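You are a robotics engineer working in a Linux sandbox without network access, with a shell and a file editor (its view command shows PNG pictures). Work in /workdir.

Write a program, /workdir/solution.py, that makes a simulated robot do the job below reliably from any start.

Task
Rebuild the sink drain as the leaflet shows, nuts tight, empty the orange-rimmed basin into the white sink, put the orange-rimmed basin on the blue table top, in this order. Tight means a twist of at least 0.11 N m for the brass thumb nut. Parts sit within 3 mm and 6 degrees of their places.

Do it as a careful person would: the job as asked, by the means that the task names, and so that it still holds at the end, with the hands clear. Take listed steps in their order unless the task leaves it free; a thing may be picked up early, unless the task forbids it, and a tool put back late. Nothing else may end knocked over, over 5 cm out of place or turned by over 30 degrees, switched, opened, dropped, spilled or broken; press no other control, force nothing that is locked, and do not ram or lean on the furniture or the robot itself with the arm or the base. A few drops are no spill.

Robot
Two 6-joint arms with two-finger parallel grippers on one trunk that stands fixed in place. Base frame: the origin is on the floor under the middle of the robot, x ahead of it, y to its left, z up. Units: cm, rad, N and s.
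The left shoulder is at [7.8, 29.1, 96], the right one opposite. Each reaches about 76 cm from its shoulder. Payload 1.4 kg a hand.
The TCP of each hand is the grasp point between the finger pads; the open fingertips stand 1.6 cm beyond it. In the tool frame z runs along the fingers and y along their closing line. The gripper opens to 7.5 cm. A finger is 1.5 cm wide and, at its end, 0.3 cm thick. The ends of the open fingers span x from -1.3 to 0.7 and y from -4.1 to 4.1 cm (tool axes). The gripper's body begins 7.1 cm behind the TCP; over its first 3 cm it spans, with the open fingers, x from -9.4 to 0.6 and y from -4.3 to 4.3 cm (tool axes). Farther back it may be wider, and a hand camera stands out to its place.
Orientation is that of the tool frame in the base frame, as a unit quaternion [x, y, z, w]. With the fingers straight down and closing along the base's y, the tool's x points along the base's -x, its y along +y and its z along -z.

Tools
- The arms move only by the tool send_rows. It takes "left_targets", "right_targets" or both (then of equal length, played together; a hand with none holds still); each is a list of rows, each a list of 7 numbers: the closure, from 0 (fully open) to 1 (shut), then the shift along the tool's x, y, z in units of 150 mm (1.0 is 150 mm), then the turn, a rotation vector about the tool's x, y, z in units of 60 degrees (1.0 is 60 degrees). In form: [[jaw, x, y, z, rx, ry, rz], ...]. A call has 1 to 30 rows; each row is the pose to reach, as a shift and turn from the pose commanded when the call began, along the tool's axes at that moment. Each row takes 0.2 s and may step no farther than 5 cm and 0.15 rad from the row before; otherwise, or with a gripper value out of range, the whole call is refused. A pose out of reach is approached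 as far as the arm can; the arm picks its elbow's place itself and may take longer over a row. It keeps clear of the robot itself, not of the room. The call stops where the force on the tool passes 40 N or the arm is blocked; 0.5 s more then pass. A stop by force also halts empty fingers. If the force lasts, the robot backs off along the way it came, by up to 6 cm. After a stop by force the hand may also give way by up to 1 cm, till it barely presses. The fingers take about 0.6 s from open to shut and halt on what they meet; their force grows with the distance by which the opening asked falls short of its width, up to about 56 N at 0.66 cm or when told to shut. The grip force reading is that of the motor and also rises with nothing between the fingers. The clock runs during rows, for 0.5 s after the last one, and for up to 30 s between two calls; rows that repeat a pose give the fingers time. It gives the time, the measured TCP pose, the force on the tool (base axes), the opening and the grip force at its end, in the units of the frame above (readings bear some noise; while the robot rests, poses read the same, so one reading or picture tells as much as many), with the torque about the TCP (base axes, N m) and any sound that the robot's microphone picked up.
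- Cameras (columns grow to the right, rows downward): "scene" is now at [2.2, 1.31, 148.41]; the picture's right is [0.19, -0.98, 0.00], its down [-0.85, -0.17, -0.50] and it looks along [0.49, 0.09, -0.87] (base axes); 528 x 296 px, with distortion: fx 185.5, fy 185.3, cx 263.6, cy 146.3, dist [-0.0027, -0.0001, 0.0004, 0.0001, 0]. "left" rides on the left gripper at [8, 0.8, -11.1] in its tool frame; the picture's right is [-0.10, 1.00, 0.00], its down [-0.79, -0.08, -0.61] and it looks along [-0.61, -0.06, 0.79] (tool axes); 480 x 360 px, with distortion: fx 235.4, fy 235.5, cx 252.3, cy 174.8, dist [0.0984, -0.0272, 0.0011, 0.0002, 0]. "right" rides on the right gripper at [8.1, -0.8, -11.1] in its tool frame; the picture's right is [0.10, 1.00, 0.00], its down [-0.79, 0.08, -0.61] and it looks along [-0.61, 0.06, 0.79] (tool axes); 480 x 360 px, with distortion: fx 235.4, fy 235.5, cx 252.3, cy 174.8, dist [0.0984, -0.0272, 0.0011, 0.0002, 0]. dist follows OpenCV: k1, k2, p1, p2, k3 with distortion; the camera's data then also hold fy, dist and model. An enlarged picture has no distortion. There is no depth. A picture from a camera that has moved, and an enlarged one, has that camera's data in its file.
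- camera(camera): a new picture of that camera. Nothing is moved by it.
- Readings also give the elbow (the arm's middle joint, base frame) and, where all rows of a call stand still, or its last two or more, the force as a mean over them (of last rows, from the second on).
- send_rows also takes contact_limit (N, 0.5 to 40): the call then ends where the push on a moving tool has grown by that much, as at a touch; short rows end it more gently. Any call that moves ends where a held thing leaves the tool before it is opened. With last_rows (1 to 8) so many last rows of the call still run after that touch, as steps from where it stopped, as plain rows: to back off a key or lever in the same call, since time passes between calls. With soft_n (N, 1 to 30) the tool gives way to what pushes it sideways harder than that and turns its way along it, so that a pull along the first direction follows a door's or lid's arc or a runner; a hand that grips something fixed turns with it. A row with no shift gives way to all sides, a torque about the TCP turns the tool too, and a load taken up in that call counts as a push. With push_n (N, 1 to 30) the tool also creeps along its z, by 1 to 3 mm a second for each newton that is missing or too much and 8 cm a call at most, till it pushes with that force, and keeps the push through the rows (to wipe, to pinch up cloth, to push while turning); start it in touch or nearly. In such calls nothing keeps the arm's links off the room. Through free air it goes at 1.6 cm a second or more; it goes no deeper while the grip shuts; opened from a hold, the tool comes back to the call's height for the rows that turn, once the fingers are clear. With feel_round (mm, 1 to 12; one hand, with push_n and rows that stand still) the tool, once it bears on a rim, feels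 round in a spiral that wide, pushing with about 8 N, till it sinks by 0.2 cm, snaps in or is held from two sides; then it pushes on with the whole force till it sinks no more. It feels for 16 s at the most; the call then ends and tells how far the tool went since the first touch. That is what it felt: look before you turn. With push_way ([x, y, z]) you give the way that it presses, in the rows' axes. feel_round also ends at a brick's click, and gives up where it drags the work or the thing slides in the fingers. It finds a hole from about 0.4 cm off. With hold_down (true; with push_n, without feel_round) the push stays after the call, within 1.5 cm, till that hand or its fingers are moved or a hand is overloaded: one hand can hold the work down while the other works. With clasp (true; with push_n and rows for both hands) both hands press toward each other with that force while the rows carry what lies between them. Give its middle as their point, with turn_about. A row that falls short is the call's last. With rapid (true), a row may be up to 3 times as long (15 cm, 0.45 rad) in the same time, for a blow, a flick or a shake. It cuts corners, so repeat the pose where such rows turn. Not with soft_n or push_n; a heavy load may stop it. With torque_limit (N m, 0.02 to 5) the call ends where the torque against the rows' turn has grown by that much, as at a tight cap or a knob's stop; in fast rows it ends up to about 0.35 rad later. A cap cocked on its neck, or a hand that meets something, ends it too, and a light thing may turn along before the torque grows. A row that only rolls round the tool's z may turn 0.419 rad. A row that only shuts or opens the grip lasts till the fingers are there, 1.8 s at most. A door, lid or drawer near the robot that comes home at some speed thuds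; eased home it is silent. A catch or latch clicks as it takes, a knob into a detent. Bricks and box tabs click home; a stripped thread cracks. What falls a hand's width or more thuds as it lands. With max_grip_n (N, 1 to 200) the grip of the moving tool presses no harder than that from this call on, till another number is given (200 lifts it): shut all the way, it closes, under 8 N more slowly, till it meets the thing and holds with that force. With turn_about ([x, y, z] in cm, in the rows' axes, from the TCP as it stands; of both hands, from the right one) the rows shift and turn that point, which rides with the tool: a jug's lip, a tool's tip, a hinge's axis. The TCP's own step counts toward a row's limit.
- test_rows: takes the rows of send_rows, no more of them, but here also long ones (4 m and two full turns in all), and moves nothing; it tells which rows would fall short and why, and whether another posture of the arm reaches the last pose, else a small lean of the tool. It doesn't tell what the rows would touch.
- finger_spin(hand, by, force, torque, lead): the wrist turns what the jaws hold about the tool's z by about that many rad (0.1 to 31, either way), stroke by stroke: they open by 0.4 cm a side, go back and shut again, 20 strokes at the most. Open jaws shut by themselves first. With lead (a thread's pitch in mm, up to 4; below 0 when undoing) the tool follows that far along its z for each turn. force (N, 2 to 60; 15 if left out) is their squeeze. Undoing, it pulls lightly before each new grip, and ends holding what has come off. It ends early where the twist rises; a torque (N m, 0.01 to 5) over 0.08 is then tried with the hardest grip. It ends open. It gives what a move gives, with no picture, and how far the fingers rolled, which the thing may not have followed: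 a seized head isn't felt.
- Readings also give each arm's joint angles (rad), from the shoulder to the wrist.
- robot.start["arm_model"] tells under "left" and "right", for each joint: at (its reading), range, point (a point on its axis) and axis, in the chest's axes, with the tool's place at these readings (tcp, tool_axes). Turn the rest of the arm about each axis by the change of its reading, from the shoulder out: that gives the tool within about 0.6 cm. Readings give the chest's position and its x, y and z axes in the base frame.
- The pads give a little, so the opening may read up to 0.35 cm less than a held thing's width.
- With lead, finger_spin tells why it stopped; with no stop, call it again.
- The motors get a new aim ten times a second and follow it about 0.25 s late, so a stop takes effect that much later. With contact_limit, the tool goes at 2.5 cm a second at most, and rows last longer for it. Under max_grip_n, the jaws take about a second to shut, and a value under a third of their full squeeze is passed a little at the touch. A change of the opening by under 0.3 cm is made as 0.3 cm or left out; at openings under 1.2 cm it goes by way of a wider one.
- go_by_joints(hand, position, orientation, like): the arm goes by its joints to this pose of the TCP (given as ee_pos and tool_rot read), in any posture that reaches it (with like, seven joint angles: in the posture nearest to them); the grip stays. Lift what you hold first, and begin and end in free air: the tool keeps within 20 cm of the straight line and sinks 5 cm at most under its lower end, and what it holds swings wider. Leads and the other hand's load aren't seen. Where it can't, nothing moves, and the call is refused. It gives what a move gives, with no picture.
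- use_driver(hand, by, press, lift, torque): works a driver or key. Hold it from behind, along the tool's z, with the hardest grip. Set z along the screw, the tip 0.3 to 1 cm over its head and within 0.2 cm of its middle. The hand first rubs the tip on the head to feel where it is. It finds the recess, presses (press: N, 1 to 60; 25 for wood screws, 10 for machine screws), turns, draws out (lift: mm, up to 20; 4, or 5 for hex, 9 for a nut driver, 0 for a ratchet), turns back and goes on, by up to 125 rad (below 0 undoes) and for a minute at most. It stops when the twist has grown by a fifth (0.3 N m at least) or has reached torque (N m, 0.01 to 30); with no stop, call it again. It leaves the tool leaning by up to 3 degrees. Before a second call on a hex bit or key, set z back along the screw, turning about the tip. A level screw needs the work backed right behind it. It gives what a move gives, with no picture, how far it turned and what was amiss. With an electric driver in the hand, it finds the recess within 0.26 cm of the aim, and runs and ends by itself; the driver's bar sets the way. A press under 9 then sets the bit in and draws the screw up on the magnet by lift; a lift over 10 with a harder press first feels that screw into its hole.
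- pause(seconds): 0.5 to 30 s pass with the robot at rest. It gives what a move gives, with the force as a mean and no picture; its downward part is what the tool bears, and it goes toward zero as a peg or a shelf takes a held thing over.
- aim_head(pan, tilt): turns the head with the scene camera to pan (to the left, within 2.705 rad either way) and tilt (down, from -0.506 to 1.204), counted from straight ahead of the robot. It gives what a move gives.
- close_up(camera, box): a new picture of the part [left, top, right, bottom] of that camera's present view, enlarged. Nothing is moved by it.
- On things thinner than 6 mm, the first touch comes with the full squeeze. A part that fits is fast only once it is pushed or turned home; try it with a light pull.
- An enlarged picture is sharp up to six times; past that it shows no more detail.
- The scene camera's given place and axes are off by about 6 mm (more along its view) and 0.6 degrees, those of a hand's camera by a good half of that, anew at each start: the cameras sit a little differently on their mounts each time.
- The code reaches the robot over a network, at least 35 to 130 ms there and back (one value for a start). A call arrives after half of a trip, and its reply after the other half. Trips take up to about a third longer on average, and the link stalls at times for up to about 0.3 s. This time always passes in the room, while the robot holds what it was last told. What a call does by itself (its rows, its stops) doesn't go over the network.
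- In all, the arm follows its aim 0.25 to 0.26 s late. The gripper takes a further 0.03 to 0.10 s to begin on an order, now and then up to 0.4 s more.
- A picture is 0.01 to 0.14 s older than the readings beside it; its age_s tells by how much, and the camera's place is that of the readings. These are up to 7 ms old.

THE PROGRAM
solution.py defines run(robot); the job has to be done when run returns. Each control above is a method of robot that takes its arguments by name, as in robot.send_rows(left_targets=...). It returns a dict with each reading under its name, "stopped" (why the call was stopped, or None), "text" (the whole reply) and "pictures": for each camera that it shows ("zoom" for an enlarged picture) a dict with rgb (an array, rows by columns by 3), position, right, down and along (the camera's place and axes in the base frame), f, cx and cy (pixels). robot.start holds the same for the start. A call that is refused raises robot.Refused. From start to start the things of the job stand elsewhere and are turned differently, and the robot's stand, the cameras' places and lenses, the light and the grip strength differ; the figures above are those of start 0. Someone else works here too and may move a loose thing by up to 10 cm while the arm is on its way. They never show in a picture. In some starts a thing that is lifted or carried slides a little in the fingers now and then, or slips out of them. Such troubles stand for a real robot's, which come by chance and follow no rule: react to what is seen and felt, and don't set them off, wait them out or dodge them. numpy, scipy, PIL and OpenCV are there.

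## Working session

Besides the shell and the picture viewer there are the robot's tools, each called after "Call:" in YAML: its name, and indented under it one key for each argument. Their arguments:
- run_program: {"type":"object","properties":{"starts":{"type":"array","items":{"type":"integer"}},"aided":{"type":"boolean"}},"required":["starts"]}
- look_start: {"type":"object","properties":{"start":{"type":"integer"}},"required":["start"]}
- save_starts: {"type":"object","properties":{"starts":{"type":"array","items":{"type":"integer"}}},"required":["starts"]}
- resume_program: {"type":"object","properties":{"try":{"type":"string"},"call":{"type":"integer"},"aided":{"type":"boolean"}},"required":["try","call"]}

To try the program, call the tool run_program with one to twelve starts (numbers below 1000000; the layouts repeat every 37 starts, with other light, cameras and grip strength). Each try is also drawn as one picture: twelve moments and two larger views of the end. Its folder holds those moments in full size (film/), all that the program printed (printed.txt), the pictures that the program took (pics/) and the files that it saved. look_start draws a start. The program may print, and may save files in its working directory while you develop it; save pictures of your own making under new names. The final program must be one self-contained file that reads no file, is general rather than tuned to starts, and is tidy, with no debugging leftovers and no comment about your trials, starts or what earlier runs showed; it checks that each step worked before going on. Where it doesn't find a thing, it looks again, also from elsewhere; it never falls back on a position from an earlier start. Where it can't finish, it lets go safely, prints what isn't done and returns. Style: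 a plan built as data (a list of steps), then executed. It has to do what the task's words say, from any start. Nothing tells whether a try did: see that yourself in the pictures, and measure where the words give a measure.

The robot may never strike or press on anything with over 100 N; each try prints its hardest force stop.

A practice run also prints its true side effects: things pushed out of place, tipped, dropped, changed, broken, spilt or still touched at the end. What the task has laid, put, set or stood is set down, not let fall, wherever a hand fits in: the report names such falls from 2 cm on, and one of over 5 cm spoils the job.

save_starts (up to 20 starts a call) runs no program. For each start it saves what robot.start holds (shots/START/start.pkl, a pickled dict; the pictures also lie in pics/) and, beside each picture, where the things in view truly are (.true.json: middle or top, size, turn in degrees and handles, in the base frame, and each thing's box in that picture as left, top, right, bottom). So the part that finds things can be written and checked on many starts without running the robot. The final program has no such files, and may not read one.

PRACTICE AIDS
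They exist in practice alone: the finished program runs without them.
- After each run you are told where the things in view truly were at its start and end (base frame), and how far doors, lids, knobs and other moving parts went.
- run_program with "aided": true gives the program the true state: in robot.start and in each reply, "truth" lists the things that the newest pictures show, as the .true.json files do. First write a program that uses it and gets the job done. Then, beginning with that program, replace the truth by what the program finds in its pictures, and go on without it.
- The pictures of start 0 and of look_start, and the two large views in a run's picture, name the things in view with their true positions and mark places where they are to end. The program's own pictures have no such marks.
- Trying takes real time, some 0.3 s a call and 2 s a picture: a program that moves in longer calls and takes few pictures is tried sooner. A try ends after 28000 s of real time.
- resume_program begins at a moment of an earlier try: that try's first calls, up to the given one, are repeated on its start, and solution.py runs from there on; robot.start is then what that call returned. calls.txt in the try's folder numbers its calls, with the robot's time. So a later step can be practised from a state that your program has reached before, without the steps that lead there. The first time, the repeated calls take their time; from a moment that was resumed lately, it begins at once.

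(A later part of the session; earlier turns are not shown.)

Call:
run_program:
  starts: [3,5,18,16,2,9,11,12]
  aided: true

```text
start 3: the program ran to its end; ended at 172 s after 103 calls; force stops 0; side effects: trap float is still touched; picture: runs/030_start3/film.png
truly, at the start (base frame, cm): teal trap cup middle [61.6, 38.9, 76.0], turned -179.0 degrees; orange float ball middle [43.9, 42.9, 75.1], turned -101.0 degrees; black seal ring middle [54.0, 30.4, 74.4], turned 64.0 degrees; blue dip funnel middle [24.5, 49.0, 75.7], turned 68.0 degrees; yellow hair sieve middle [41.6, 29.7, 74.7], turned -74.0 degrees; cream drain grate middle [59.8, 49.7, 75.1], turned -81.0 degrees; brass thumb nut middle [32.6, 47.4, 74.7], turned -66.0 degrees; brass thumb nut middle [49.5, 44.8, 74.7], turned 102.0 degrees; orange-rimmed basin middle [44.4, -35.7, 79.8], turned 111.0 degrees; blue table top top [57.9, 5.0, 74.0], turned -90.0 degrees; grey ball rest middle [30.9, 38.0, 74.2], turned -90.0 degrees
truly, at the end (base frame, cm): teal trap cup middle [46.9, 5.1, 61.3], turned 150.0 degrees; orange float ball middle [47.5, 1.0, 69.3], turned -140.0 degrees; blue dip funnel middle [24.5, 49.0, 75.7], turned 68.0 degrees; yellow hair sieve middle [41.6, 29.7, 74.7], turned -74.0 degrees; cream drain grate middle [59.8, 49.7, 75.1], turned -81.0 degrees; brass thumb nut middle [32.6, 47.4, 74.7], turned -66.0 degrees; brass thumb nut middle [49.5, 44.8, 74.7], turned 102.0 degrees; orange-rimmed basin middle [44.4, -35.7, 79.8], turned 111.0 degrees; blue table top top [57.9, 5.0, 74.0], turned -90.0 degrees; grey ball rest middle [30.9, 38.0, 74.2], turned -90.0 degrees
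[103 172s p30] ^^^^^^^^^^^^^^^^^^^^^^^^
  File "solution.py", line 2014, in follow
    r = _follow(self, poses, speed, rest, **o)
  File "solution.py", line 921, in follow
    return self.send(readings[1:] + readings[-1:] * rest, **options)
           ~~~~~~~~~^^^^^^^^^^^^^^^^^^^^^^^^^^^^^^^^^^^^^^^^^^^^^^^^
  File "solution.py", line 900, in send
    rows = [[self.closure] + np.r_[step.p / 15, turn_of(step.R) * 3 / np.pi].tolist() for step in steps]
                                                ~~~~~~~^^^^^^^^
  File "solution.py", line 89, in turn_of
    return Rotation.from_matrix(matrix).as_rotvec()
           ~~~~~~~~~~~~~~~~~~~~^^^^^^^^
  File "scipy/spatial/transform/_rotation.pyx", line 1143, in scipy.spatial.transform._rotation.Rotation.from_matrix
ValueError: Non-positive determinant (left-handed or null coordinate frame) in rotation matrix 0: [[ 0.  0. -0.]
 [ 0.  0. -0.]
 [-0. -0.  0.]].

start 5: the program ran to its end; ended at 409 s after 243 calls; force stops 0; side effects: trap sieve is still touched; picture: runs/030_start5/film.png
truly, at the start (base frame, cm): teal trap cup middle [34.7, 16.7, 76.0], turned -156.0 degrees; orange float ball middle [27.0, 5.7, 75.5], turned 153.0 degrees; black seal ring middle [31.8, 34.3, 74.4], turned -16.0 degrees; blue dip funnel middle [60.0, 8.3, 75.7], turned 28.0 degrees; yellow hair sieve middle [43.3, 15.4, 74.7], turned 40.0 degrees; cream drain grate middle [53.9, 32.7, 75.1], turned 134.0 degrees; brass thumb nut middle [62.5, 19.3, 74.7], turned 69.0 degrees; brass thumb nut middle [44.9, 44.2, 74.7], turned -47.0 degrees; orange-rimmed basin middle [45.0, -53.5, 79.8], turned -60.0 degrees; blue table top top [57.9, -10.0, 74.0], turned -90.0 degrees; grey ball rest middle [30.9, 23.0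, 74.2], turned -90.0 degrees
truly, at the end (base frame, cm): teal trap cup middle [46.8, -10.1, 61.3], turned 149.0 degrees; black seal ring middle [46.8, -10.1, 64.5], turned -47.0 degrees; blue dip funnel middle [46.8, -10.2, 64.0], turned 1.0 degrees; yellow hair sieve middle [46.2, -9.5, 67.7], turned 20.0 degrees; cream drain grate middle [53.9, 32.7, 75.1], turned 134.0 degrees; brass thumb nut middle [44.9, 44.2, 74.7], turned -47.0 degrees; orange-rimmed basin middle [45.0, -53.5, 79.8], turned -60.0 degrees; blue table top top [57.9, -10.0, 74.0], turned -90.0 degrees; grey ball rest middle [30.9, 23.0, 74.2], turned -90.0 degrees
truly, parts that move: long wall tap lever turns from 0 (shut) to 80 (open) degrees: 0 at the start, 0 to 0 on the way, 0 at the end
[234 388s p58] FAILED put in the hair sieve send_rows was refused: row 3 steps farther than a row can; nothing moved
The left hand is not clear: send_rows was refused: row 3 steps farther than a row can; nothing moved.

start 18: the program ran to its end; ended at 290 s after 171 calls; force stops 0; side effects: none; picture: runs/030_start18/film.png
truly, at the start (base frame, cm): teal trap cup middle [33.6, 33.3, 76.0], turned 158.0 degrees; orange float ball middle [25.0, 48.6, 75.1], turned 151.0 degrees; black seal ring middle [48.1, 29.6, 74.4], turned 41.0 degrees; blue dip funnel middle [37.4, 49.8, 75.7], turned 16.0 degrees; yellow hair sieve middle [33.8, 41.2, 74.7], turned 97.0 degrees; cream drain grate middle [52.4, 44.2, 75.1], turned 15.0 degrees; brass thumb nut middle [20.9, 37.7, 74.7], turned 103.0 degrees; brass thumb nut middle [40.7, 36.3, 74.7], turned -129.0 degrees; orange-rimmed basin middle [39.5, -34.0, 79.8], turned -17.0 degrees; blue table top top [52.9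, 5.0, 74.0], turned -90.0 degrees; grey ball rest middle [25.9, 38.0, 74.2], turned -90.0 degrees
truly, at the end (base frame, cm): teal trap cup middle [41.9, 4.9, 61.3], turned 141.0 degrees; orange float ball middle [41.9, 4.9, 60.8], turned 60.0 degrees; black seal ring middle [41.9, 5.0, 64.5], turned -21.0 degrees; blue dip funnel middle [41.9, 5.0, 64.0], turned -87.0 degrees; yellow hair sieve middle [33.8, 41.2, 74.7], turned 97.0 degrees; cream drain grate middle [52.4, 44.2, 75.1], turned 15.0 degrees; brass thumb nut middle [40.7, 36.3, 74.7], turned -129.0 degrees; orange-rimmed basin middle [39.5, -34.0, 79.8], turned -17.0 degrees; grey ball rest middle [25.9, 38.0, 74.2], turned -90.0 degrees
truly, parts that move: long wall tap lever turns from 0 (shut) to 80 (open) degrees: 0 at the start, 0 to 0 on the way, 0 at the end
[163 260s p44] FAILED put in the dip funnel send_rows was refused: -12.988111908758265 is not a number from -10 to 10
The left hand is not clear: send_rows was refused: -12.988111908758265 is not a number from -10 to 10.

start 16: the program ran to its end; ended at 176 s after 96 calls; force stops 0; side effects: none; picture: runs/030_start16/film.png
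truly, at the start (base frame, cm): teal trap cup middle [45.8, 27.8, 76.0], turned 49.0 degrees; black seal ring middle [43.2, 17.7, 74.4], turned -112.0 degrees; blue dip funnel middle [51.7, 12.4, 75.7], turned -91.0 degrees; yellow hair sieve middle [43.5, 38.7, 74.7], turned 4.0 degrees; cream drain grate middle [56.6, 23.1, 75.1], turned 5.0 degrees; brass thumb nut middle [31.8, 8.4, 74.7], turned 138.0 degrees; brass thumb nut middle [58.3, 32.9, 74.7], turned -6.0 degrees; orange-rimmed basin middle [52.6, -47.2, 79.8], turned -164.0 degrees; blue table top top [62.9, -10.0, 74.0], turned -90.0 degrees; grey ball rest middle [35.9, 23.0, 74.2], turned -90.0 degrees
truly, at the end (base frame, cm): teal trap cup middle [51.9, -10.0, 61.3], turned 33.0 degrees; orange float ball middle [65.7, 15.1, 75.1], turned 166.0 degrees; black seal ring middle [43.2, 17.7, 74.4], turned -112.0 degrees; blue dip funnel middle [51.7, 12.4, 75.7], turned -91.0 degrees; yellow hair sieve middle [43.5, 38.7, 74.7], turned 4.0 degrees; cream drain grate middle [56.6, 23.1, 75.1], turned 5.0 degrees; brass thumb nut middle [31.8, 8.4, 74.7], turned 138.0 degrees; brass thumb nut middle [58.3, 32.9, 74.7], turned -6.0 degrees; orange-rimmed basin middle [52.6, -47.2, 79.8], turned -164.0 degrees; blue table top top [62.9, -10.0, 74.0], turned -90.0 degrees; drain leaflet middle [84.8, 18.6, 87.3], turned -84.0 degrees; grey ball rest middle [35.9, 23.0, 74.2], turned -90.0 degrees
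[93 176s p29] FAILED put in the float ball send_rows was refused: row 1 steps farther than a row can; nothing moved
The left hand is not clear: send_rows was refused: -10.045117503379982 is not a number from -10 to 10.

start 2: the program ran to its end; ended at 105 s after 60 calls; force stops 0; side effects: utility basin is still touched; picture: runs/030_start2/film.png
truly, at the start (base frame, cm): teal trap cup middle [28.4, 18.5, 76.0], turned 51.0 degrees; orange float ball middle [53.4, 11.5, 75.5], turned -47.0 degrees; black seal ring middle [36.3, 16.5, 74.4], turned 88.0 degrees; blue dip funnel middle [62.3, 20.3, 75.7], turned 109.0 degrees; yellow hair sieve middle [44.2, 22.7, 74.7], turned -106.0 degrees; cream drain grate middle [55.5, 43.1, 75.1], turned 123.0 degrees; brass thumb nut middle [33.5, 41.5, 74.7], turned 119.0 degrees; brass thumb nut middle [42.6, 39.2, 74.7], turned 68.0 degrees; orange-rimmed basin middle [50.1, -48.1, 79.8], turned -15.0 degrees; blue table top top [62.9, -5.0, 74.0], turned -90.0 degrees; grey ball rest middle [35.9, 28.0, 74.2], turned -90.0 degrees
truly, at the end (base frame, cm): teal trap cup middle [28.4, 18.5, 76.0], turned 51.0 degrees; orange float ball middle [53.4, 11.5, 75.5], turned -47.0 degrees; black seal ring middle [36.3, 16.5, 74.4], turned 88.0 degrees; blue dip funnel middle [62.3, 20.3, 75.7], turned 109.0 degrees; yellow hair sieve middle [44.2, 22.7, 74.7], turned -106.0 degrees; cream drain grate middle [55.5, 43.1, 75.1], turned 123.0 degrees; brass thumb nut middle [33.5, 41.5, 74.7], turned 119.0 degrees; brass thumb nut middle [42.6, 39.2, 74.7], turned 68.0 degrees; orange-rimmed basin middle [43.7, -2.6, 80.6], turned -19.0 degrees; blue table top top [62.9, -5.0, 74.0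], turned -90.0 degrees; grey ball rest middle [35.9, 28.0, 74.2], turned -90.0 degrees
[57 100s p15] FAILED empty the basin into the sink the arm was stopped with the basin
The right hand is not clear: the arm was stopped with the basin.

start 9: the program ran to its end; ended at 110 s after 73 calls; force stops 0; side effects: utility basin tipped; spilled 167 ml or g; utility basin is still touched; something was spilt; picture: runs/030_start9/film.png
truly, at the start (base frame, cm): teal trap cup middle [20.7, 32.9, 76.0], turned -152.0 degrees; orange float ball middle [20.3, 12.1, 75.1], turned 147.0 degrees; black seal ring middle [27.4, 11.5, 74.4], turned -89.0 degrees; blue dip funnel middle [45.1, 24.1, 75.7], turned 81.0 degrees; yellow hair sieve middle [40.5, 10.3, 74.7], turned 49.0 degrees; cream drain grate middle [36.8, 36.1, 75.1], turned -108.0 degrees; brass thumb nut middle [25.2, 19.5, 74.7], turned 179.0 degrees; brass thumb nut middle [27.7, 27.3, 74.7], turned 4.0 degrees; orange-rimmed basin middle [43.7, -50.5, 79.8], turned 29.0 degrees; blue table top top [47.9, -10.0, 74.0], turned -90.0 degrees; grey ball rest middle [20.9, 23.0, 74.2], turned -90.0 degrees
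truly, at the end (base frame, cm): teal trap cup middle [20.7, 32.9, 76.0], turned -152.0 degrees; orange float ball middle [20.3, 12.1, 75.1], turned 147.0 degrees; black seal ring middle [27.4, 11.5, 74.4], turned -89.0 degrees; blue dip funnel middle [45.1, 24.1, 75.7], turned 81.0 degrees; yellow hair sieve middle [40.5, 10.3, 74.7], turned 49.0 degrees; cream drain grate middle [36.8, 36.1, 75.1], turned -108.0 degrees; brass thumb nut middle [25.2, 19.5, 74.7], turned 179.0 degrees; brass thumb nut middle [27.7, 27.3, 74.7], turned 4.0 degrees; orange-rimmed basin middle [35.5, -10.4, 84.8], turned 51.0 degrees; blue table top top [47.9, -10.0, 74.0], turned -90.0 degrees; grey ball rest middle [20.9, 23.0, 74.2], turned -90.0 degrees
[70 110s p17] FAILED empty the basin into the sink send_rows was refused: row 1 steps farther than a row can; nothing moved
The right hand is not clear: send_rows was refused: row 2 steps farther than a row can; nothing moved.

start 11: the program ran to its end; ended at 106 s after 71 calls; force stops 0; side effects: utility basin tipped; spilled 142 ml or g; utility basin is still touched; something was spilt; picture: runs/030_start11/film.png
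truly, at the start (base frame, cm): teal trap cup middle [32.4, 35.2, 76.0], turned -114.0 degrees; orange float ball middle [21.4, 16.0, 75.1], turned 162.0 degrees; black seal ring middle [50.1, 42.0, 74.4], turned -57.0 degrees; blue dip funnel middle [27.3, 15.7, 75.7], turned 178.0 degrees; yellow hair sieve middle [43.0, 12.0, 74.7], turned 175.0 degrees; cream drain grate middle [49.3, 21.6, 75.1], turned -87.0 degrees; brass thumb nut middle [23.1, 32.2, 74.7], turned 64.0 degrees; brass thumb nut middle [33.9, 19.5, 74.7], turned -109.0 degrees; orange-rimmed basin middle [52.9, -44.6, 79.8], turned 176.0 degrees; blue table top top [52.9, -10.0, 74.0], turned -90.0 degrees; grey ball rest middle [25.9, 23.0, 74.2], turned -90.0 degrees
truly, at the end (base frame, cm): teal trap cup middle [32.4, 35.2, 76.0], turned -114.0 degrees; orange float ball middle [21.4, 16.0, 75.1], turned 162.0 degrees; black seal ring middle [50.1, 42.0, 74.4], turned -57.0 degrees; blue dip funnel middle [27.3, 15.7, 75.7], turned 178.0 degrees; yellow hair sieve middle [43.0, 12.0, 74.7], turned 175.0 degrees; cream drain grate middle [49.3, 21.6, 75.1], turned -87.0 degrees; brass thumb nut middle [23.1, 32.2, 74.7], turned 64.0 degrees; brass thumb nut middle [33.9, 19.5, 74.7], turned -109.0 degrees; orange-rimmed basin middle [38.7, 3.7, 88.6], turned -162.0 degrees; blue table top top [52.9, -10.0, 74.0], turned -90.0 degrees; grey ball rest middle [25.9, 23.0, 74.2], turned -90.0 degrees
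[68 106s p16] FAILED empty the basin into the sink send_rows was refused: row 1 steps farther than a row can; nothing moved
The right hand is not clear: send_rows was refused: row 1 steps farther than a row can; nothing moved.

start 12: the program ran to its end; ended at 112 s after 72 calls; force stops 0; side effects: utility basin tipped; utility basin is still touched; picture: runs/030_start12/film.png
truly, at the start (base frame, cm): teal trap cup middle [57.8, 35.9, 76.0], turned 39.0 degrees; orange float ball middle [28.5, 23.5, 75.1], turned -21.0 degrees; black seal ring middle [35.1, 31.4, 74.4], turned -156.0 degrees; blue dip funnel middle [46.5, 37.9, 75.7], turned -77.0 degrees; yellow hair sieve middle [45.9, 29.3, 74.7], turned 115.0 degrees; cream drain grate middle [52.1, 50.9, 75.1], turned 93.0 degrees; brass thumb nut middle [33.7, 52.6, 74.7], turned -61.0 degrees; brass thumb nut middle [34.3, 48.8, 74.7], turned -92.0 degrees; orange-rimmed basin middle [50.9, -34.2, 79.8], turned -34.0 degrees; blue table top top [62.9, 5.0, 74.0], turned -90.0 degrees; grey ball rest middle [35.9, 38.0, 74.2], turned -90.0 degrees
truly, at the end (base frame, cm): teal trap cup middle [57.8, 35.9, 76.0], turned 39.0 degrees; orange float ball middle [28.5, 23.5, 75.1], turned -21.0 degrees; black seal ring middle [35.1, 31.4, 74.4], turned -156.0 degrees; blue dip funnel middle [46.5, 37.9, 75.7], turned -77.0 degrees; yellow hair sieve middle [45.9, 29.3, 74.7], turned 115.0 degrees; cream drain grate middle [52.1, 50.9, 75.1], turned 93.0 degrees; brass thumb nut middle [33.7, 52.6, 74.7], turned -61.0 degrees; brass thumb nut middle [34.3, 48.8, 74.7], turned -92.0 degrees; orange-rimmed basin middle [36.8, 16.4, 88.3], turned -37.0 degrees; blue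 table top top [62.9, 5.0, 74.0], turned -90.0 degrees; grey ball rest middle [35.9, 38.0, 74.2], turned -90.0 degrees
[69 112s p16] FAILED empty the basin into the sink send_rows was refused: row 1 steps farther than a row can; nothing moved
The right hand is not clear: send_rows was refused: row 1 steps farther than a row can; nothing moved.
```

```bash
cd /workdir; ls -la --time-style=full-iso runs/030*/lines.txt | cut -c40-; grep -h "TROUBLE\|>> " runs/030*/lines.txt | grep -v "torque grew" | cut -c1-200 | head -40
```

```text
25 07:07:55.342354729 +0000 runs/030_start11/lines.txt
25 07:07:19.827664180 +0000 runs/030_start12/lines.txt
25 07:07:49.598195221 +0000 runs/030_start16/lines.txt
25 07:11:08.220597449 +0000 runs/030_start18/lines.txt
25 07:07:23.138574463 +0000 runs/030_start2/lines.txt
25 07:08:20.554656116 +0000 runs/030_start3/lines.txt
25 07:16:05.939370332 +0000 runs/030_start5/lines.txt
25 07:08:05.230552745 +0000 runs/030_start9/lines.txt
[68 106s p16] TROUBLE send_rows was refused: row 1 steps farther than a row can; nothing moved basin[38.7  3.7 88.6] y-162.0 t60
[69 106s p17] TROUBLE send_rows was refused: row 1 steps farther than a row can; nothing moved basin[38.7  3.7 88.6] y-162.0 t60
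[69 112s p16] TROUBLE send_rows was refused: row 1 steps farther than a row can; nothing moved basin[36.8 16.4 88.3] y-37.0 t51
[70 112s p17] TROUBLE send_rows was refused: row 1 steps farther than a row can; nothing moved basin[36.8 16.4 88.3] y-37.0 t51
[46 98s p19] TROUBLE the cup is not where it was seen cup[52.1 33.6 76. ] y49.0 t0
[93 176s p29] TROUBLE send_rows was refused: row 1 steps farther than a row can; nothing moved ball[65.7 15.1 75.1] y166.0 t0
[93 176s p29] TROUBLE send_rows was refused: row 1 steps farther than a row can; nothing moved ball[65.7 15.1 75.1] y166.0 t0
[93 176s p29] TROUBLE send_rows was refused: -10.045117503379982 is not a number from -10 to 10 ball[65.7 15.1 75.1] y166.0 t0
[92 158s p28]   >> send_rows left hand out of reach, approached as far as the arm can: row 14 (row 14: the arm can't take that pose from this posture; short by 1.1 cm and 0.017 rad)
[163 260s p44] TROUBLE send_rows was refused: row 1 steps farther than a row can; nothing moved funnel[41.7  5.  68.8] y-64.0 t1
[163 260s p44] TROUBLE send_rows was refused: -11.469052536482469 is not a number from -10 to 10 funnel[41.7  5.  68.8] y-64.0 t1
[163 260s p44] TROUBLE send_rows was refused: -15.128749508664578 is not a number from -10 to 10 funnel[41.7  5.  68.8] y-64.0 t1
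[163 260s p44] TROUBLE send_rows was refused: -12.988111908758265 is not a number from -10 to 10 funnel[41.7  5.  68.8] y-64.0 t1
[163 260s p44] TROUBLE send_rows was refused: -12.988111908758265 is not a number from -10 to 10 funnel[41.7  5.  68.8] y-64.0 t1
[163 260s p44] TROUBLE send_rows was refused: -12.988111908758265 is not a number from -10 to 10 funnel[41.7  5.  68.8] y-64.0 t1
[163 260s p44] TROUBLE send_rows was refused: -12.988111908758265 is not a number from -10 to 10 funnel[41.7  5.  68.8] y-64.0 t1
[163 260s p44] TROUBLE send_rows was refused: -12.988111908758265 is not a number from -10 to 10 funnel[41.7  5.  68.8] y-64.0 t1
[56 97s p15]   >> send_rows stopped in row 6 (right hand): the arm was blocked; the commanded pose is now the measured one
[57 100s p15]   >> send_rows stopped in row 7 (right hand): the arm was blocked; the commanded pose is now the measured one
[57 100s p15] TROUBLE the arm was stopped with the basin basin[44.2  3.2 81.2] y-19.0 t7
[59 102s p16]   >> send_rows stopped in row 7 (right hand): the arm was blocked; the commanded pose is now the measured one
[60 104s p16]   >> send_rows stopped in row 5 (right hand): the arm was blocked; the commanded pose is now the measured one
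[60 104s p16] TROUBLE the arm was stopped with the basin basin[43.8 -2.5 80.7] y-19.0 t8
[93 166s p28]   >> send_rows right hand out of reach, approached as far as the arm can: row 12 (row 12: the arm is stretched; short by 0.5 cm and 0.0 rad)
[94 173s p28]   >> send_rows the right forearm leant on something, up to 16 N
[157 263s p41] TROUBLE the funnel slipped out of the fingers funnel[59.4  8.6 75.7] y29.0 t2
[162 280s p42] TROUBLE send_rows was refused: row 1 steps farther than a row can; nothing moved funnel[59.3  8.7 75.7] y29.0 t0
[164 286s p42]   >> send_rows left hand out of reach, approached as far as the arm can: row 21 (row 21: joint 4 at its end (1 is at the shoulder); short by 2.8 cm and 0.07 rad)
[176 306s p45] TROUBLE the fingers missed the funnel funnel[59.5  8.4 75.8] y29.0 t3
[234 388s p58] TROUBLE send_rows was refused: row 1 steps farther than a row can; nothing moved sieve[46.3 -9.6 67.8] y20.0 t0
[234 388s p58] TROUBLE send_rows was refused: row 1 steps farther than a row can; nothing moved sieve[46.3 -9.6 67.8] y20.0 t0
[234 388s p58] TROUBLE send_rows was refused: row 1 steps farther than a row can; nothing moved sieve[46.3 -9.6 67.8] y20.0 t0
[234 388s p58] TROUBLE send_rows was refused: row 3 steps farther than a row can; nothing moved sieve[46.3 -9.6 67.8] y20.0 t0
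[234 388s p58] TROUBLE send_rows was refused: row 3 steps farther than a row can; nothing moved sieve[46.3 -9.6 67.8] y20.0 t0
[234 388s p58] TROUBLE send_rows was refused: row 3 steps farther than a row can; nothing moved sieve[46.3 -9.6 67.8] y20.0 t0
[234 388s p58] TROUBLE send_rows was refused: row 3 steps farther than a row can; nothing moved sieve[46.3 -9.6 67.8] y20.0 t0
[234 388s p58] TROUBLE send_rows was refused: row 3 steps farther than a row can; nothing moved sieve[46.3 -9.6 67.8] y20.0 t0
[70 110s p17] TROUBLE send_rows was refused: row 1 steps farther than a row can; nothing moved basin[ 35.5 -10.4  84.8] y51.0 t80
[71 110s p18] TROUBLE send_rows was refused: row 2 steps farther than a row can; nothing moved basin[ 35.5 -10.4  84.8] y51.0 t80
```

```bash
cd /workdir/dev && wc -l src/*.py && cat build.sh s1.py wrap.py dbg.py
```

```text
  335 src/a_base.py
  398 src/b_vision.py
  248 src/c_hand.py
  236 src/d_site.py
  398 src/e_parts.py
  219 src/f_basin.py
   50 src/g_plan.py
 1884 total
#!/bin/bash
# build.sh [extra files]: src/*.py + extras -> solution.py ; src only -> dev/prog.py (importable)
cd /workdir/dev; cat src/*.py > prog.py; cat prog.py "$@" > /workdir/solution.py; python3 -m py_compile /workdir/solution.py
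B = [0, 1, 13, 14, 15]
BY_START = {2: (B, {}), 9: (B, dict(POUR_STEP=0.1)), 11: (B, dict(POUR_Z=78.0)), 12: (B, dict(POUR_STEP=0.015)), 5: (None, dict(POUR_Z=78.0, POUR_STEP=0.1))}
_rise = Site.rise
def rise(self, hand, height, speed=8.0):
    import inspect
    fr = inspect.currentframe().f_back
    if fr.f_code.co_name == 'tighten' and fr.f_locals['stud'] == 0:
        L = fr.f_locals; h0 = L['headings'][L['middle']]
        hand.follow([L['pose_at'](h) for h in L['headings'] if h0 <= h < heading_of(hand.goal)] + [L['pose_at'](h0)])
        hand.set_gap(0.0, max_grip_n=26)
        for k in range(14):
            hand.move(L['pose_at'](h0 - 0.02 * k), 3.0, rest=1); say('probe', k, 'heading %.3f gap %.2f' % (heading_of(hand.pose()) - h0, hand.gap), self.link.last[hand.name + '_wrist_torque'], tt())
        hand.set_gap(3.2, max_grip_n=200)
    _rise(self, hand, height, speed)
Site.rise = rise

# ---- logging wrappers
def short(x):
    if isinstance(x, Site): return ''
    if isinstance(x, Hand): return x.name[0].upper()
    if isinstance(x, View): return 'p%s' % x.index
    if isinstance(x, Pose): return 'P%s t%.2f' % (x.p, x.tilt)
    if isinstance(x, float): return '%.2f' % x
    if isinstance(x, (tuple, list)): return '(' + ' '.join(short(v) for v in x[:6]) + ')'
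    if callable(x): return 'f'
    return str(x)
CUR = ['']
def tt():
    t = truth(None) if CALLS else {}
    return ' '.join('%s%s y%s t%s' % (n, np.array(t[n]['centre']), t[n]['yaw'], t[n]['tilt']) for n in t if n.rstrip('2') == CUR[0])
def logged(name, before=False):
    f = globals()[name]
    def g(*a, **k):
        if before: say('>', name, *[short(x) for x in a])
        t = time.process_time(); r = f(*a, **k); t = time.process_time() - t
        say('<', name, *([] if before else [short(x) for x in a]), '=', short(r), '(%.1fs)' % t if t > 1 else '', tt())
        return r
    globals()[name] = g
for _n in 'take lower_in let_go set_aside feel_in grip_basin release_basin'.split(): logged(_n, True)
for _n in 'best_hand sight_part sight_drain is_seated best_stroke plan_pour basin_in find_basin sight_rim find_studs find_holes'.split(): logged(_n)
def _tinit(self, *a):
    Exception.__init__(self, *a); say('TROUBLE', *a, tt())
Trouble.__init__ = _tinit
def method(cls, name, text):
    f = getattr(cls, name)
    def g(self, *a, **k):
        r = f(self, *a, **k); say(name, text(self, r, *a), tt()); return r
    setattr(cls, name, g)
def heldtxt(h): return '' if h.load is None else 'held %s ax%s' % ((h.pose() @ h.held).p, np.degrees((h.pose() @ h.held).axis[:2]).round(1))
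method(Hand, 'creep', lambda h, r, *a: '%s tip %s miss %s F %s gap %.2f %s' % (h.name[0], h.pose()(TIP), r, h.force.round(0), h.gap, heldtxt(h)))
method(Hand, 'bear', lambda h, r, *a: '%s miss %s %.3f sag %s F %s gap %.2f %s' % (r, a[0].p - h.pose().p, norm(turn_of(a[0].R @ h.pose().R.T)), h.sag, h.force.round(0), h.gap, heldtxt(h)))
method(Hand, 'set_gap', lambda h, r, *a: '%s %.2f -> %.2f %.0fN' % (h.name[0], a[0], h.gap, h.grip_force))
method(Hand, 'calibrate', lambda h, r, *a: '%s n%d %s %s' % (h.name[0], len(h.sightings), np.degrees(h.errors[:6]).round(1), h.errors[6:9]))
method(Hand, 'find_tips', lambda h, r, *a: '%s %s' % (r, h.tip_in_camera is not None and h.mount(h.tip_in_camera)))
_sbh = sight_basin_held
def sight_basin_held(site, hand):
    old = hand.held; _sbh(site, hand); f = FITS[-1]; say('sight_basin_held sup %.2f seen %.2f at %s ax%s' % (f['support'], f['seen'], f['pose'][1], np.degrees(f['pose'][2][:2, 2]).round(1)), 'CHANGED' if hand.held is not old else '', heldtxt(hand), tt())
method(Site, 'survey', lambda s, r, *a: ' '.join('%s%s' % (k, p[:2].round(1)) for k, p in s.loose))
_sh = sight_held
def sight_held(hand, view):
    old = hand.held; r = _sh(hand, view); say('sight_held', r, 'p%s moved %s' % (view.index, hand.held.p - old.p), heldtxt(hand), 'yaw %.1f' % np.degrees((hand.pose() @ hand.held).yaw), tt()); return r
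_follow = Hand.follow
def follow(self, poses, speed=12.0, rest=0, **o):
    r = _follow(self, poses, speed, rest, **o)
    if 'torque_limit' in o: say('stroke', r, 'heading %.2f gap %.2f grip %.0f T %s F %s z %.2f' % (heading_of(self.pose()), self.gap, self.grip_force, self.link.last[self.name + '_wrist_torque'], self.force.round(0), self.pose()(TIP)[2]), tt())
    return r
Hand.follow = follow
STEPS = None
BY_START = {}
EE = {0: (29.26, 16.11, 101.19), 1: (25.6, 47.2, 101.08), 2: (26.57, 45.55, 101.03), 3: (22.43, 49.99, 101.08), 4: (26.43, 46.28, 101.13), 5: (27.91, 43.58, 100.97), 6: (29.14, 16.3, 101.2), 7: (29.29, 16.16, 101.21), 8: (30.39, 13.89, 101.24), 9: (26.51, 6.74, 101.23), 10: (19.71, 52.44, 101.11), 11: (25.96, 46.25, 100.84), 12: (22.08, 49.94, 101.27), 13: (32.97, 31.69, 101.21), 14: (32.52, 22.45, 101.18), 15: (26.34, 45.67, 100.9), 16: (27.18, 44.62, 101.02), 17: (29.65, 15.38, 101.21), 18: (31.72, 23.6, 101.22), 19: (25.73, 9.0, 101.22)}
STATE_NAME = None
def run(robot):
    try:
        site = Site(robot) if STATE is None else resumed(robot)
        steps = BY_START.get(min(EE, key=lambda k: norm(np.array(EE[k]) - robot.start['left_ee_pos'])), STEPS) if STATE is None else STEPS
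        if isinstance(steps, tuple): steps, opts = steps; globals().update(opts)
        first = 0 if STATE is None else int(STATE_NAME)
        for k, (name, step, arguments) in enumerate(PLAN):
            if k < first or steps is not None and k not in steps: continue
            checkpoint(str(k), site); say('=====', name)
            CUR[0] = arguments[0] if step is put_in else 'nut' if step is tighten else 'basin' if 'basin' in name else ''
            try: step(site, *arguments)
            except Trouble as trouble:
                say('FAILED', name, trouble, loud=True); dump(); give_up(site); return
            dump()
        say('DONE', loud=True)
    except Exception:
        say(traceback.format_exc()[-900:], loud=True)
    finally: dump()

# ================= development wrapper (not part of the final program)
import pickle, time, traceback, copy
np.set_printoptions(precision=2, suppress=True, linewidth=220)
CALLS, FITS, NPIC, CHECK = [], [], [3], {}
_call = Link.call
def call(self, control, **a):
    r = _call(self, control, **a)
    for p in r.get('pictures', {}).values():
        p['index'] = NPIC[0]; NPIC[0] += 1
    extra = [l for l in r['text'].split('\n') if not l.startswith(('left_', 'right_', 'chest', 'head', 'clock')) and 'joints allow' not in l and not (l.startswith('stops so far') and ';' not in l)] if 'left_ee_pos' in r else []
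    CALLS.append((control, a, {k: v for k, v in r.items() if k not in ('pictures',)}))
    if extra: say('  >>', control, '; '.join(extra)[:260])
    return r
Link.call = call
def clock(): return next((c[2]['clock'] for c in CALLS[::-1] if 'clock' in c[2]), 0)
LINES = []
def say(*a, loud=False):
    line = '[%d %.0fs p%d] ' % (len(CALLS), clock(), NPIC[0] - 1) + ' '.join(str(x) if not isinstance(x, float) else '%.2f' % x for x in a)
    LINES.append(line)
    if loud or LOUD: print(line)
LOUD = False
_vinit = View.__init__
def vinit(self, picture, white=None):
    _vinit(self, picture, white); self.index = picture.get('index')
View.__init__ = vinit
_bal = View.balance
def bal(self, white): _bal(self, white); self.white = white
View.balance = bal
def pack(x):
    if isinstance(x, Pose): return ('Pose', x.p, x.R)
    return x
def meta(view): return {k: pack(v) for k, v in view.__dict__.items() if k not in ('raw', 'image')}
_fit = fit
def fit(view, kind, guess, spread, tilt=0.02, mask=None, rims=None):
    f = _fit(view, kind, guess, spread, tilt, mask)
    FITS.append(dict(view=meta(view), kind=kind, guess=pack(guess), spread=spread, tilt=tilt, rims=rims and [tuple(r.__dict__.values()) for r in rims], pose=pack(f.pose), support=f.support, seen=f.seen, error=f.error, call=len(CALLS)))
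    LINES.append('      fit#%d p%s %s at %s d %s tilt %s sup %.2f seen %.2f err %.2f' % (len(FITS) - 1, view.index, kind, f.pose.p, f.pose.p - guess.p, np.degrees(f.pose.axis[:2]).round(1), f.support, f.seen, f.error))
    return f
def truth(link):
    T = {}
    for t in CALLS[-1][2].get('truth', []) if CALLS else link.first.get('truth', []):
        n = t['name'].split()[-1]
        T[n + '2' if n in T else n] = t
    return T
def tr(link, n):
    t = truth(link).get(n)
    return None if t is None else (t['centre'], t['yaw'], t['tilt'])
def dump():
    pickle.dump(dict(calls=CALLS, fits=FITS, check=CHECK, npic=NPIC[0]), open('log.pkl', 'wb'))
    open('lines.txt', 'w').write('\n'.join(LINES) + '\n')
import base64, zlib
def freeze(x, memo):
    if isinstance(x, Link): return ('@link',)
    if type(x).__module__ == Pose.__module__ and not isinstance(x, type):
        if id(x) in memo: return ('@ref', id(x))
        memo[id(x)] = x
        return ('@obj', id(x), type(x).__name__, {k: freeze(v, memo) for k, v in x.__dict__.items()})
    if isinstance(x, dict): return {k: freeze(v, memo) for k, v in x.items()}
    if isinstance(x, list): return [freeze(v, memo) for v in x]
    if isinstance(x, tuple): return ('@tuple', [freeze(v, memo) for v in x])
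    return x
def thaw(x, link, memo):
    if isinstance(x, tuple):
        if x[0] == '@link': return link
        if x[0] == '@ref': return memo[x[1]]
        if x[0] == '@tuple': return tuple(thaw(v, link, memo) for v in x[1])
        o = memo[x[1]] = object.__new__(globals()[x[2]]); o.__dict__.update({k: thaw(v, link, memo) for k, v in x[3].items()}); return o
    if isinstance(x, dict): return {k: thaw(v, link, memo) for k, v in x.items()}
    if isinstance(x, list): return [thaw(v, link, memo) for v in x]
    return x
BASE = [0]
def checkpoint(name, site):
    CHECK[name] = dict(call=BASE[0] + len(CALLS), site=freeze(site, {}), last={k: v for k, v in site.link.last.items() if k not in ('pictures', 'text')},
                       first={'pictures': {c: dict(p, rgb=np.zeros(p['rgb'].shape, np.uint8)) for c, p in site.link.first['pictures'].items()}})
    say('CHECK', name, 'call', BASE[0] + len(CALLS))
STATE = None
def resumed(robot):
    c = pickle.loads(zlib.decompress(base64.b64decode(STATE))); link = Link(robot); link.first = dict(c['first'], truth=robot.start.get('truth', []))
    link.last = robot.start if 'left_ee_pos' in robot.start else c['last']; BASE[0] = c['call']
    return thaw(c['site'], link, {})
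```

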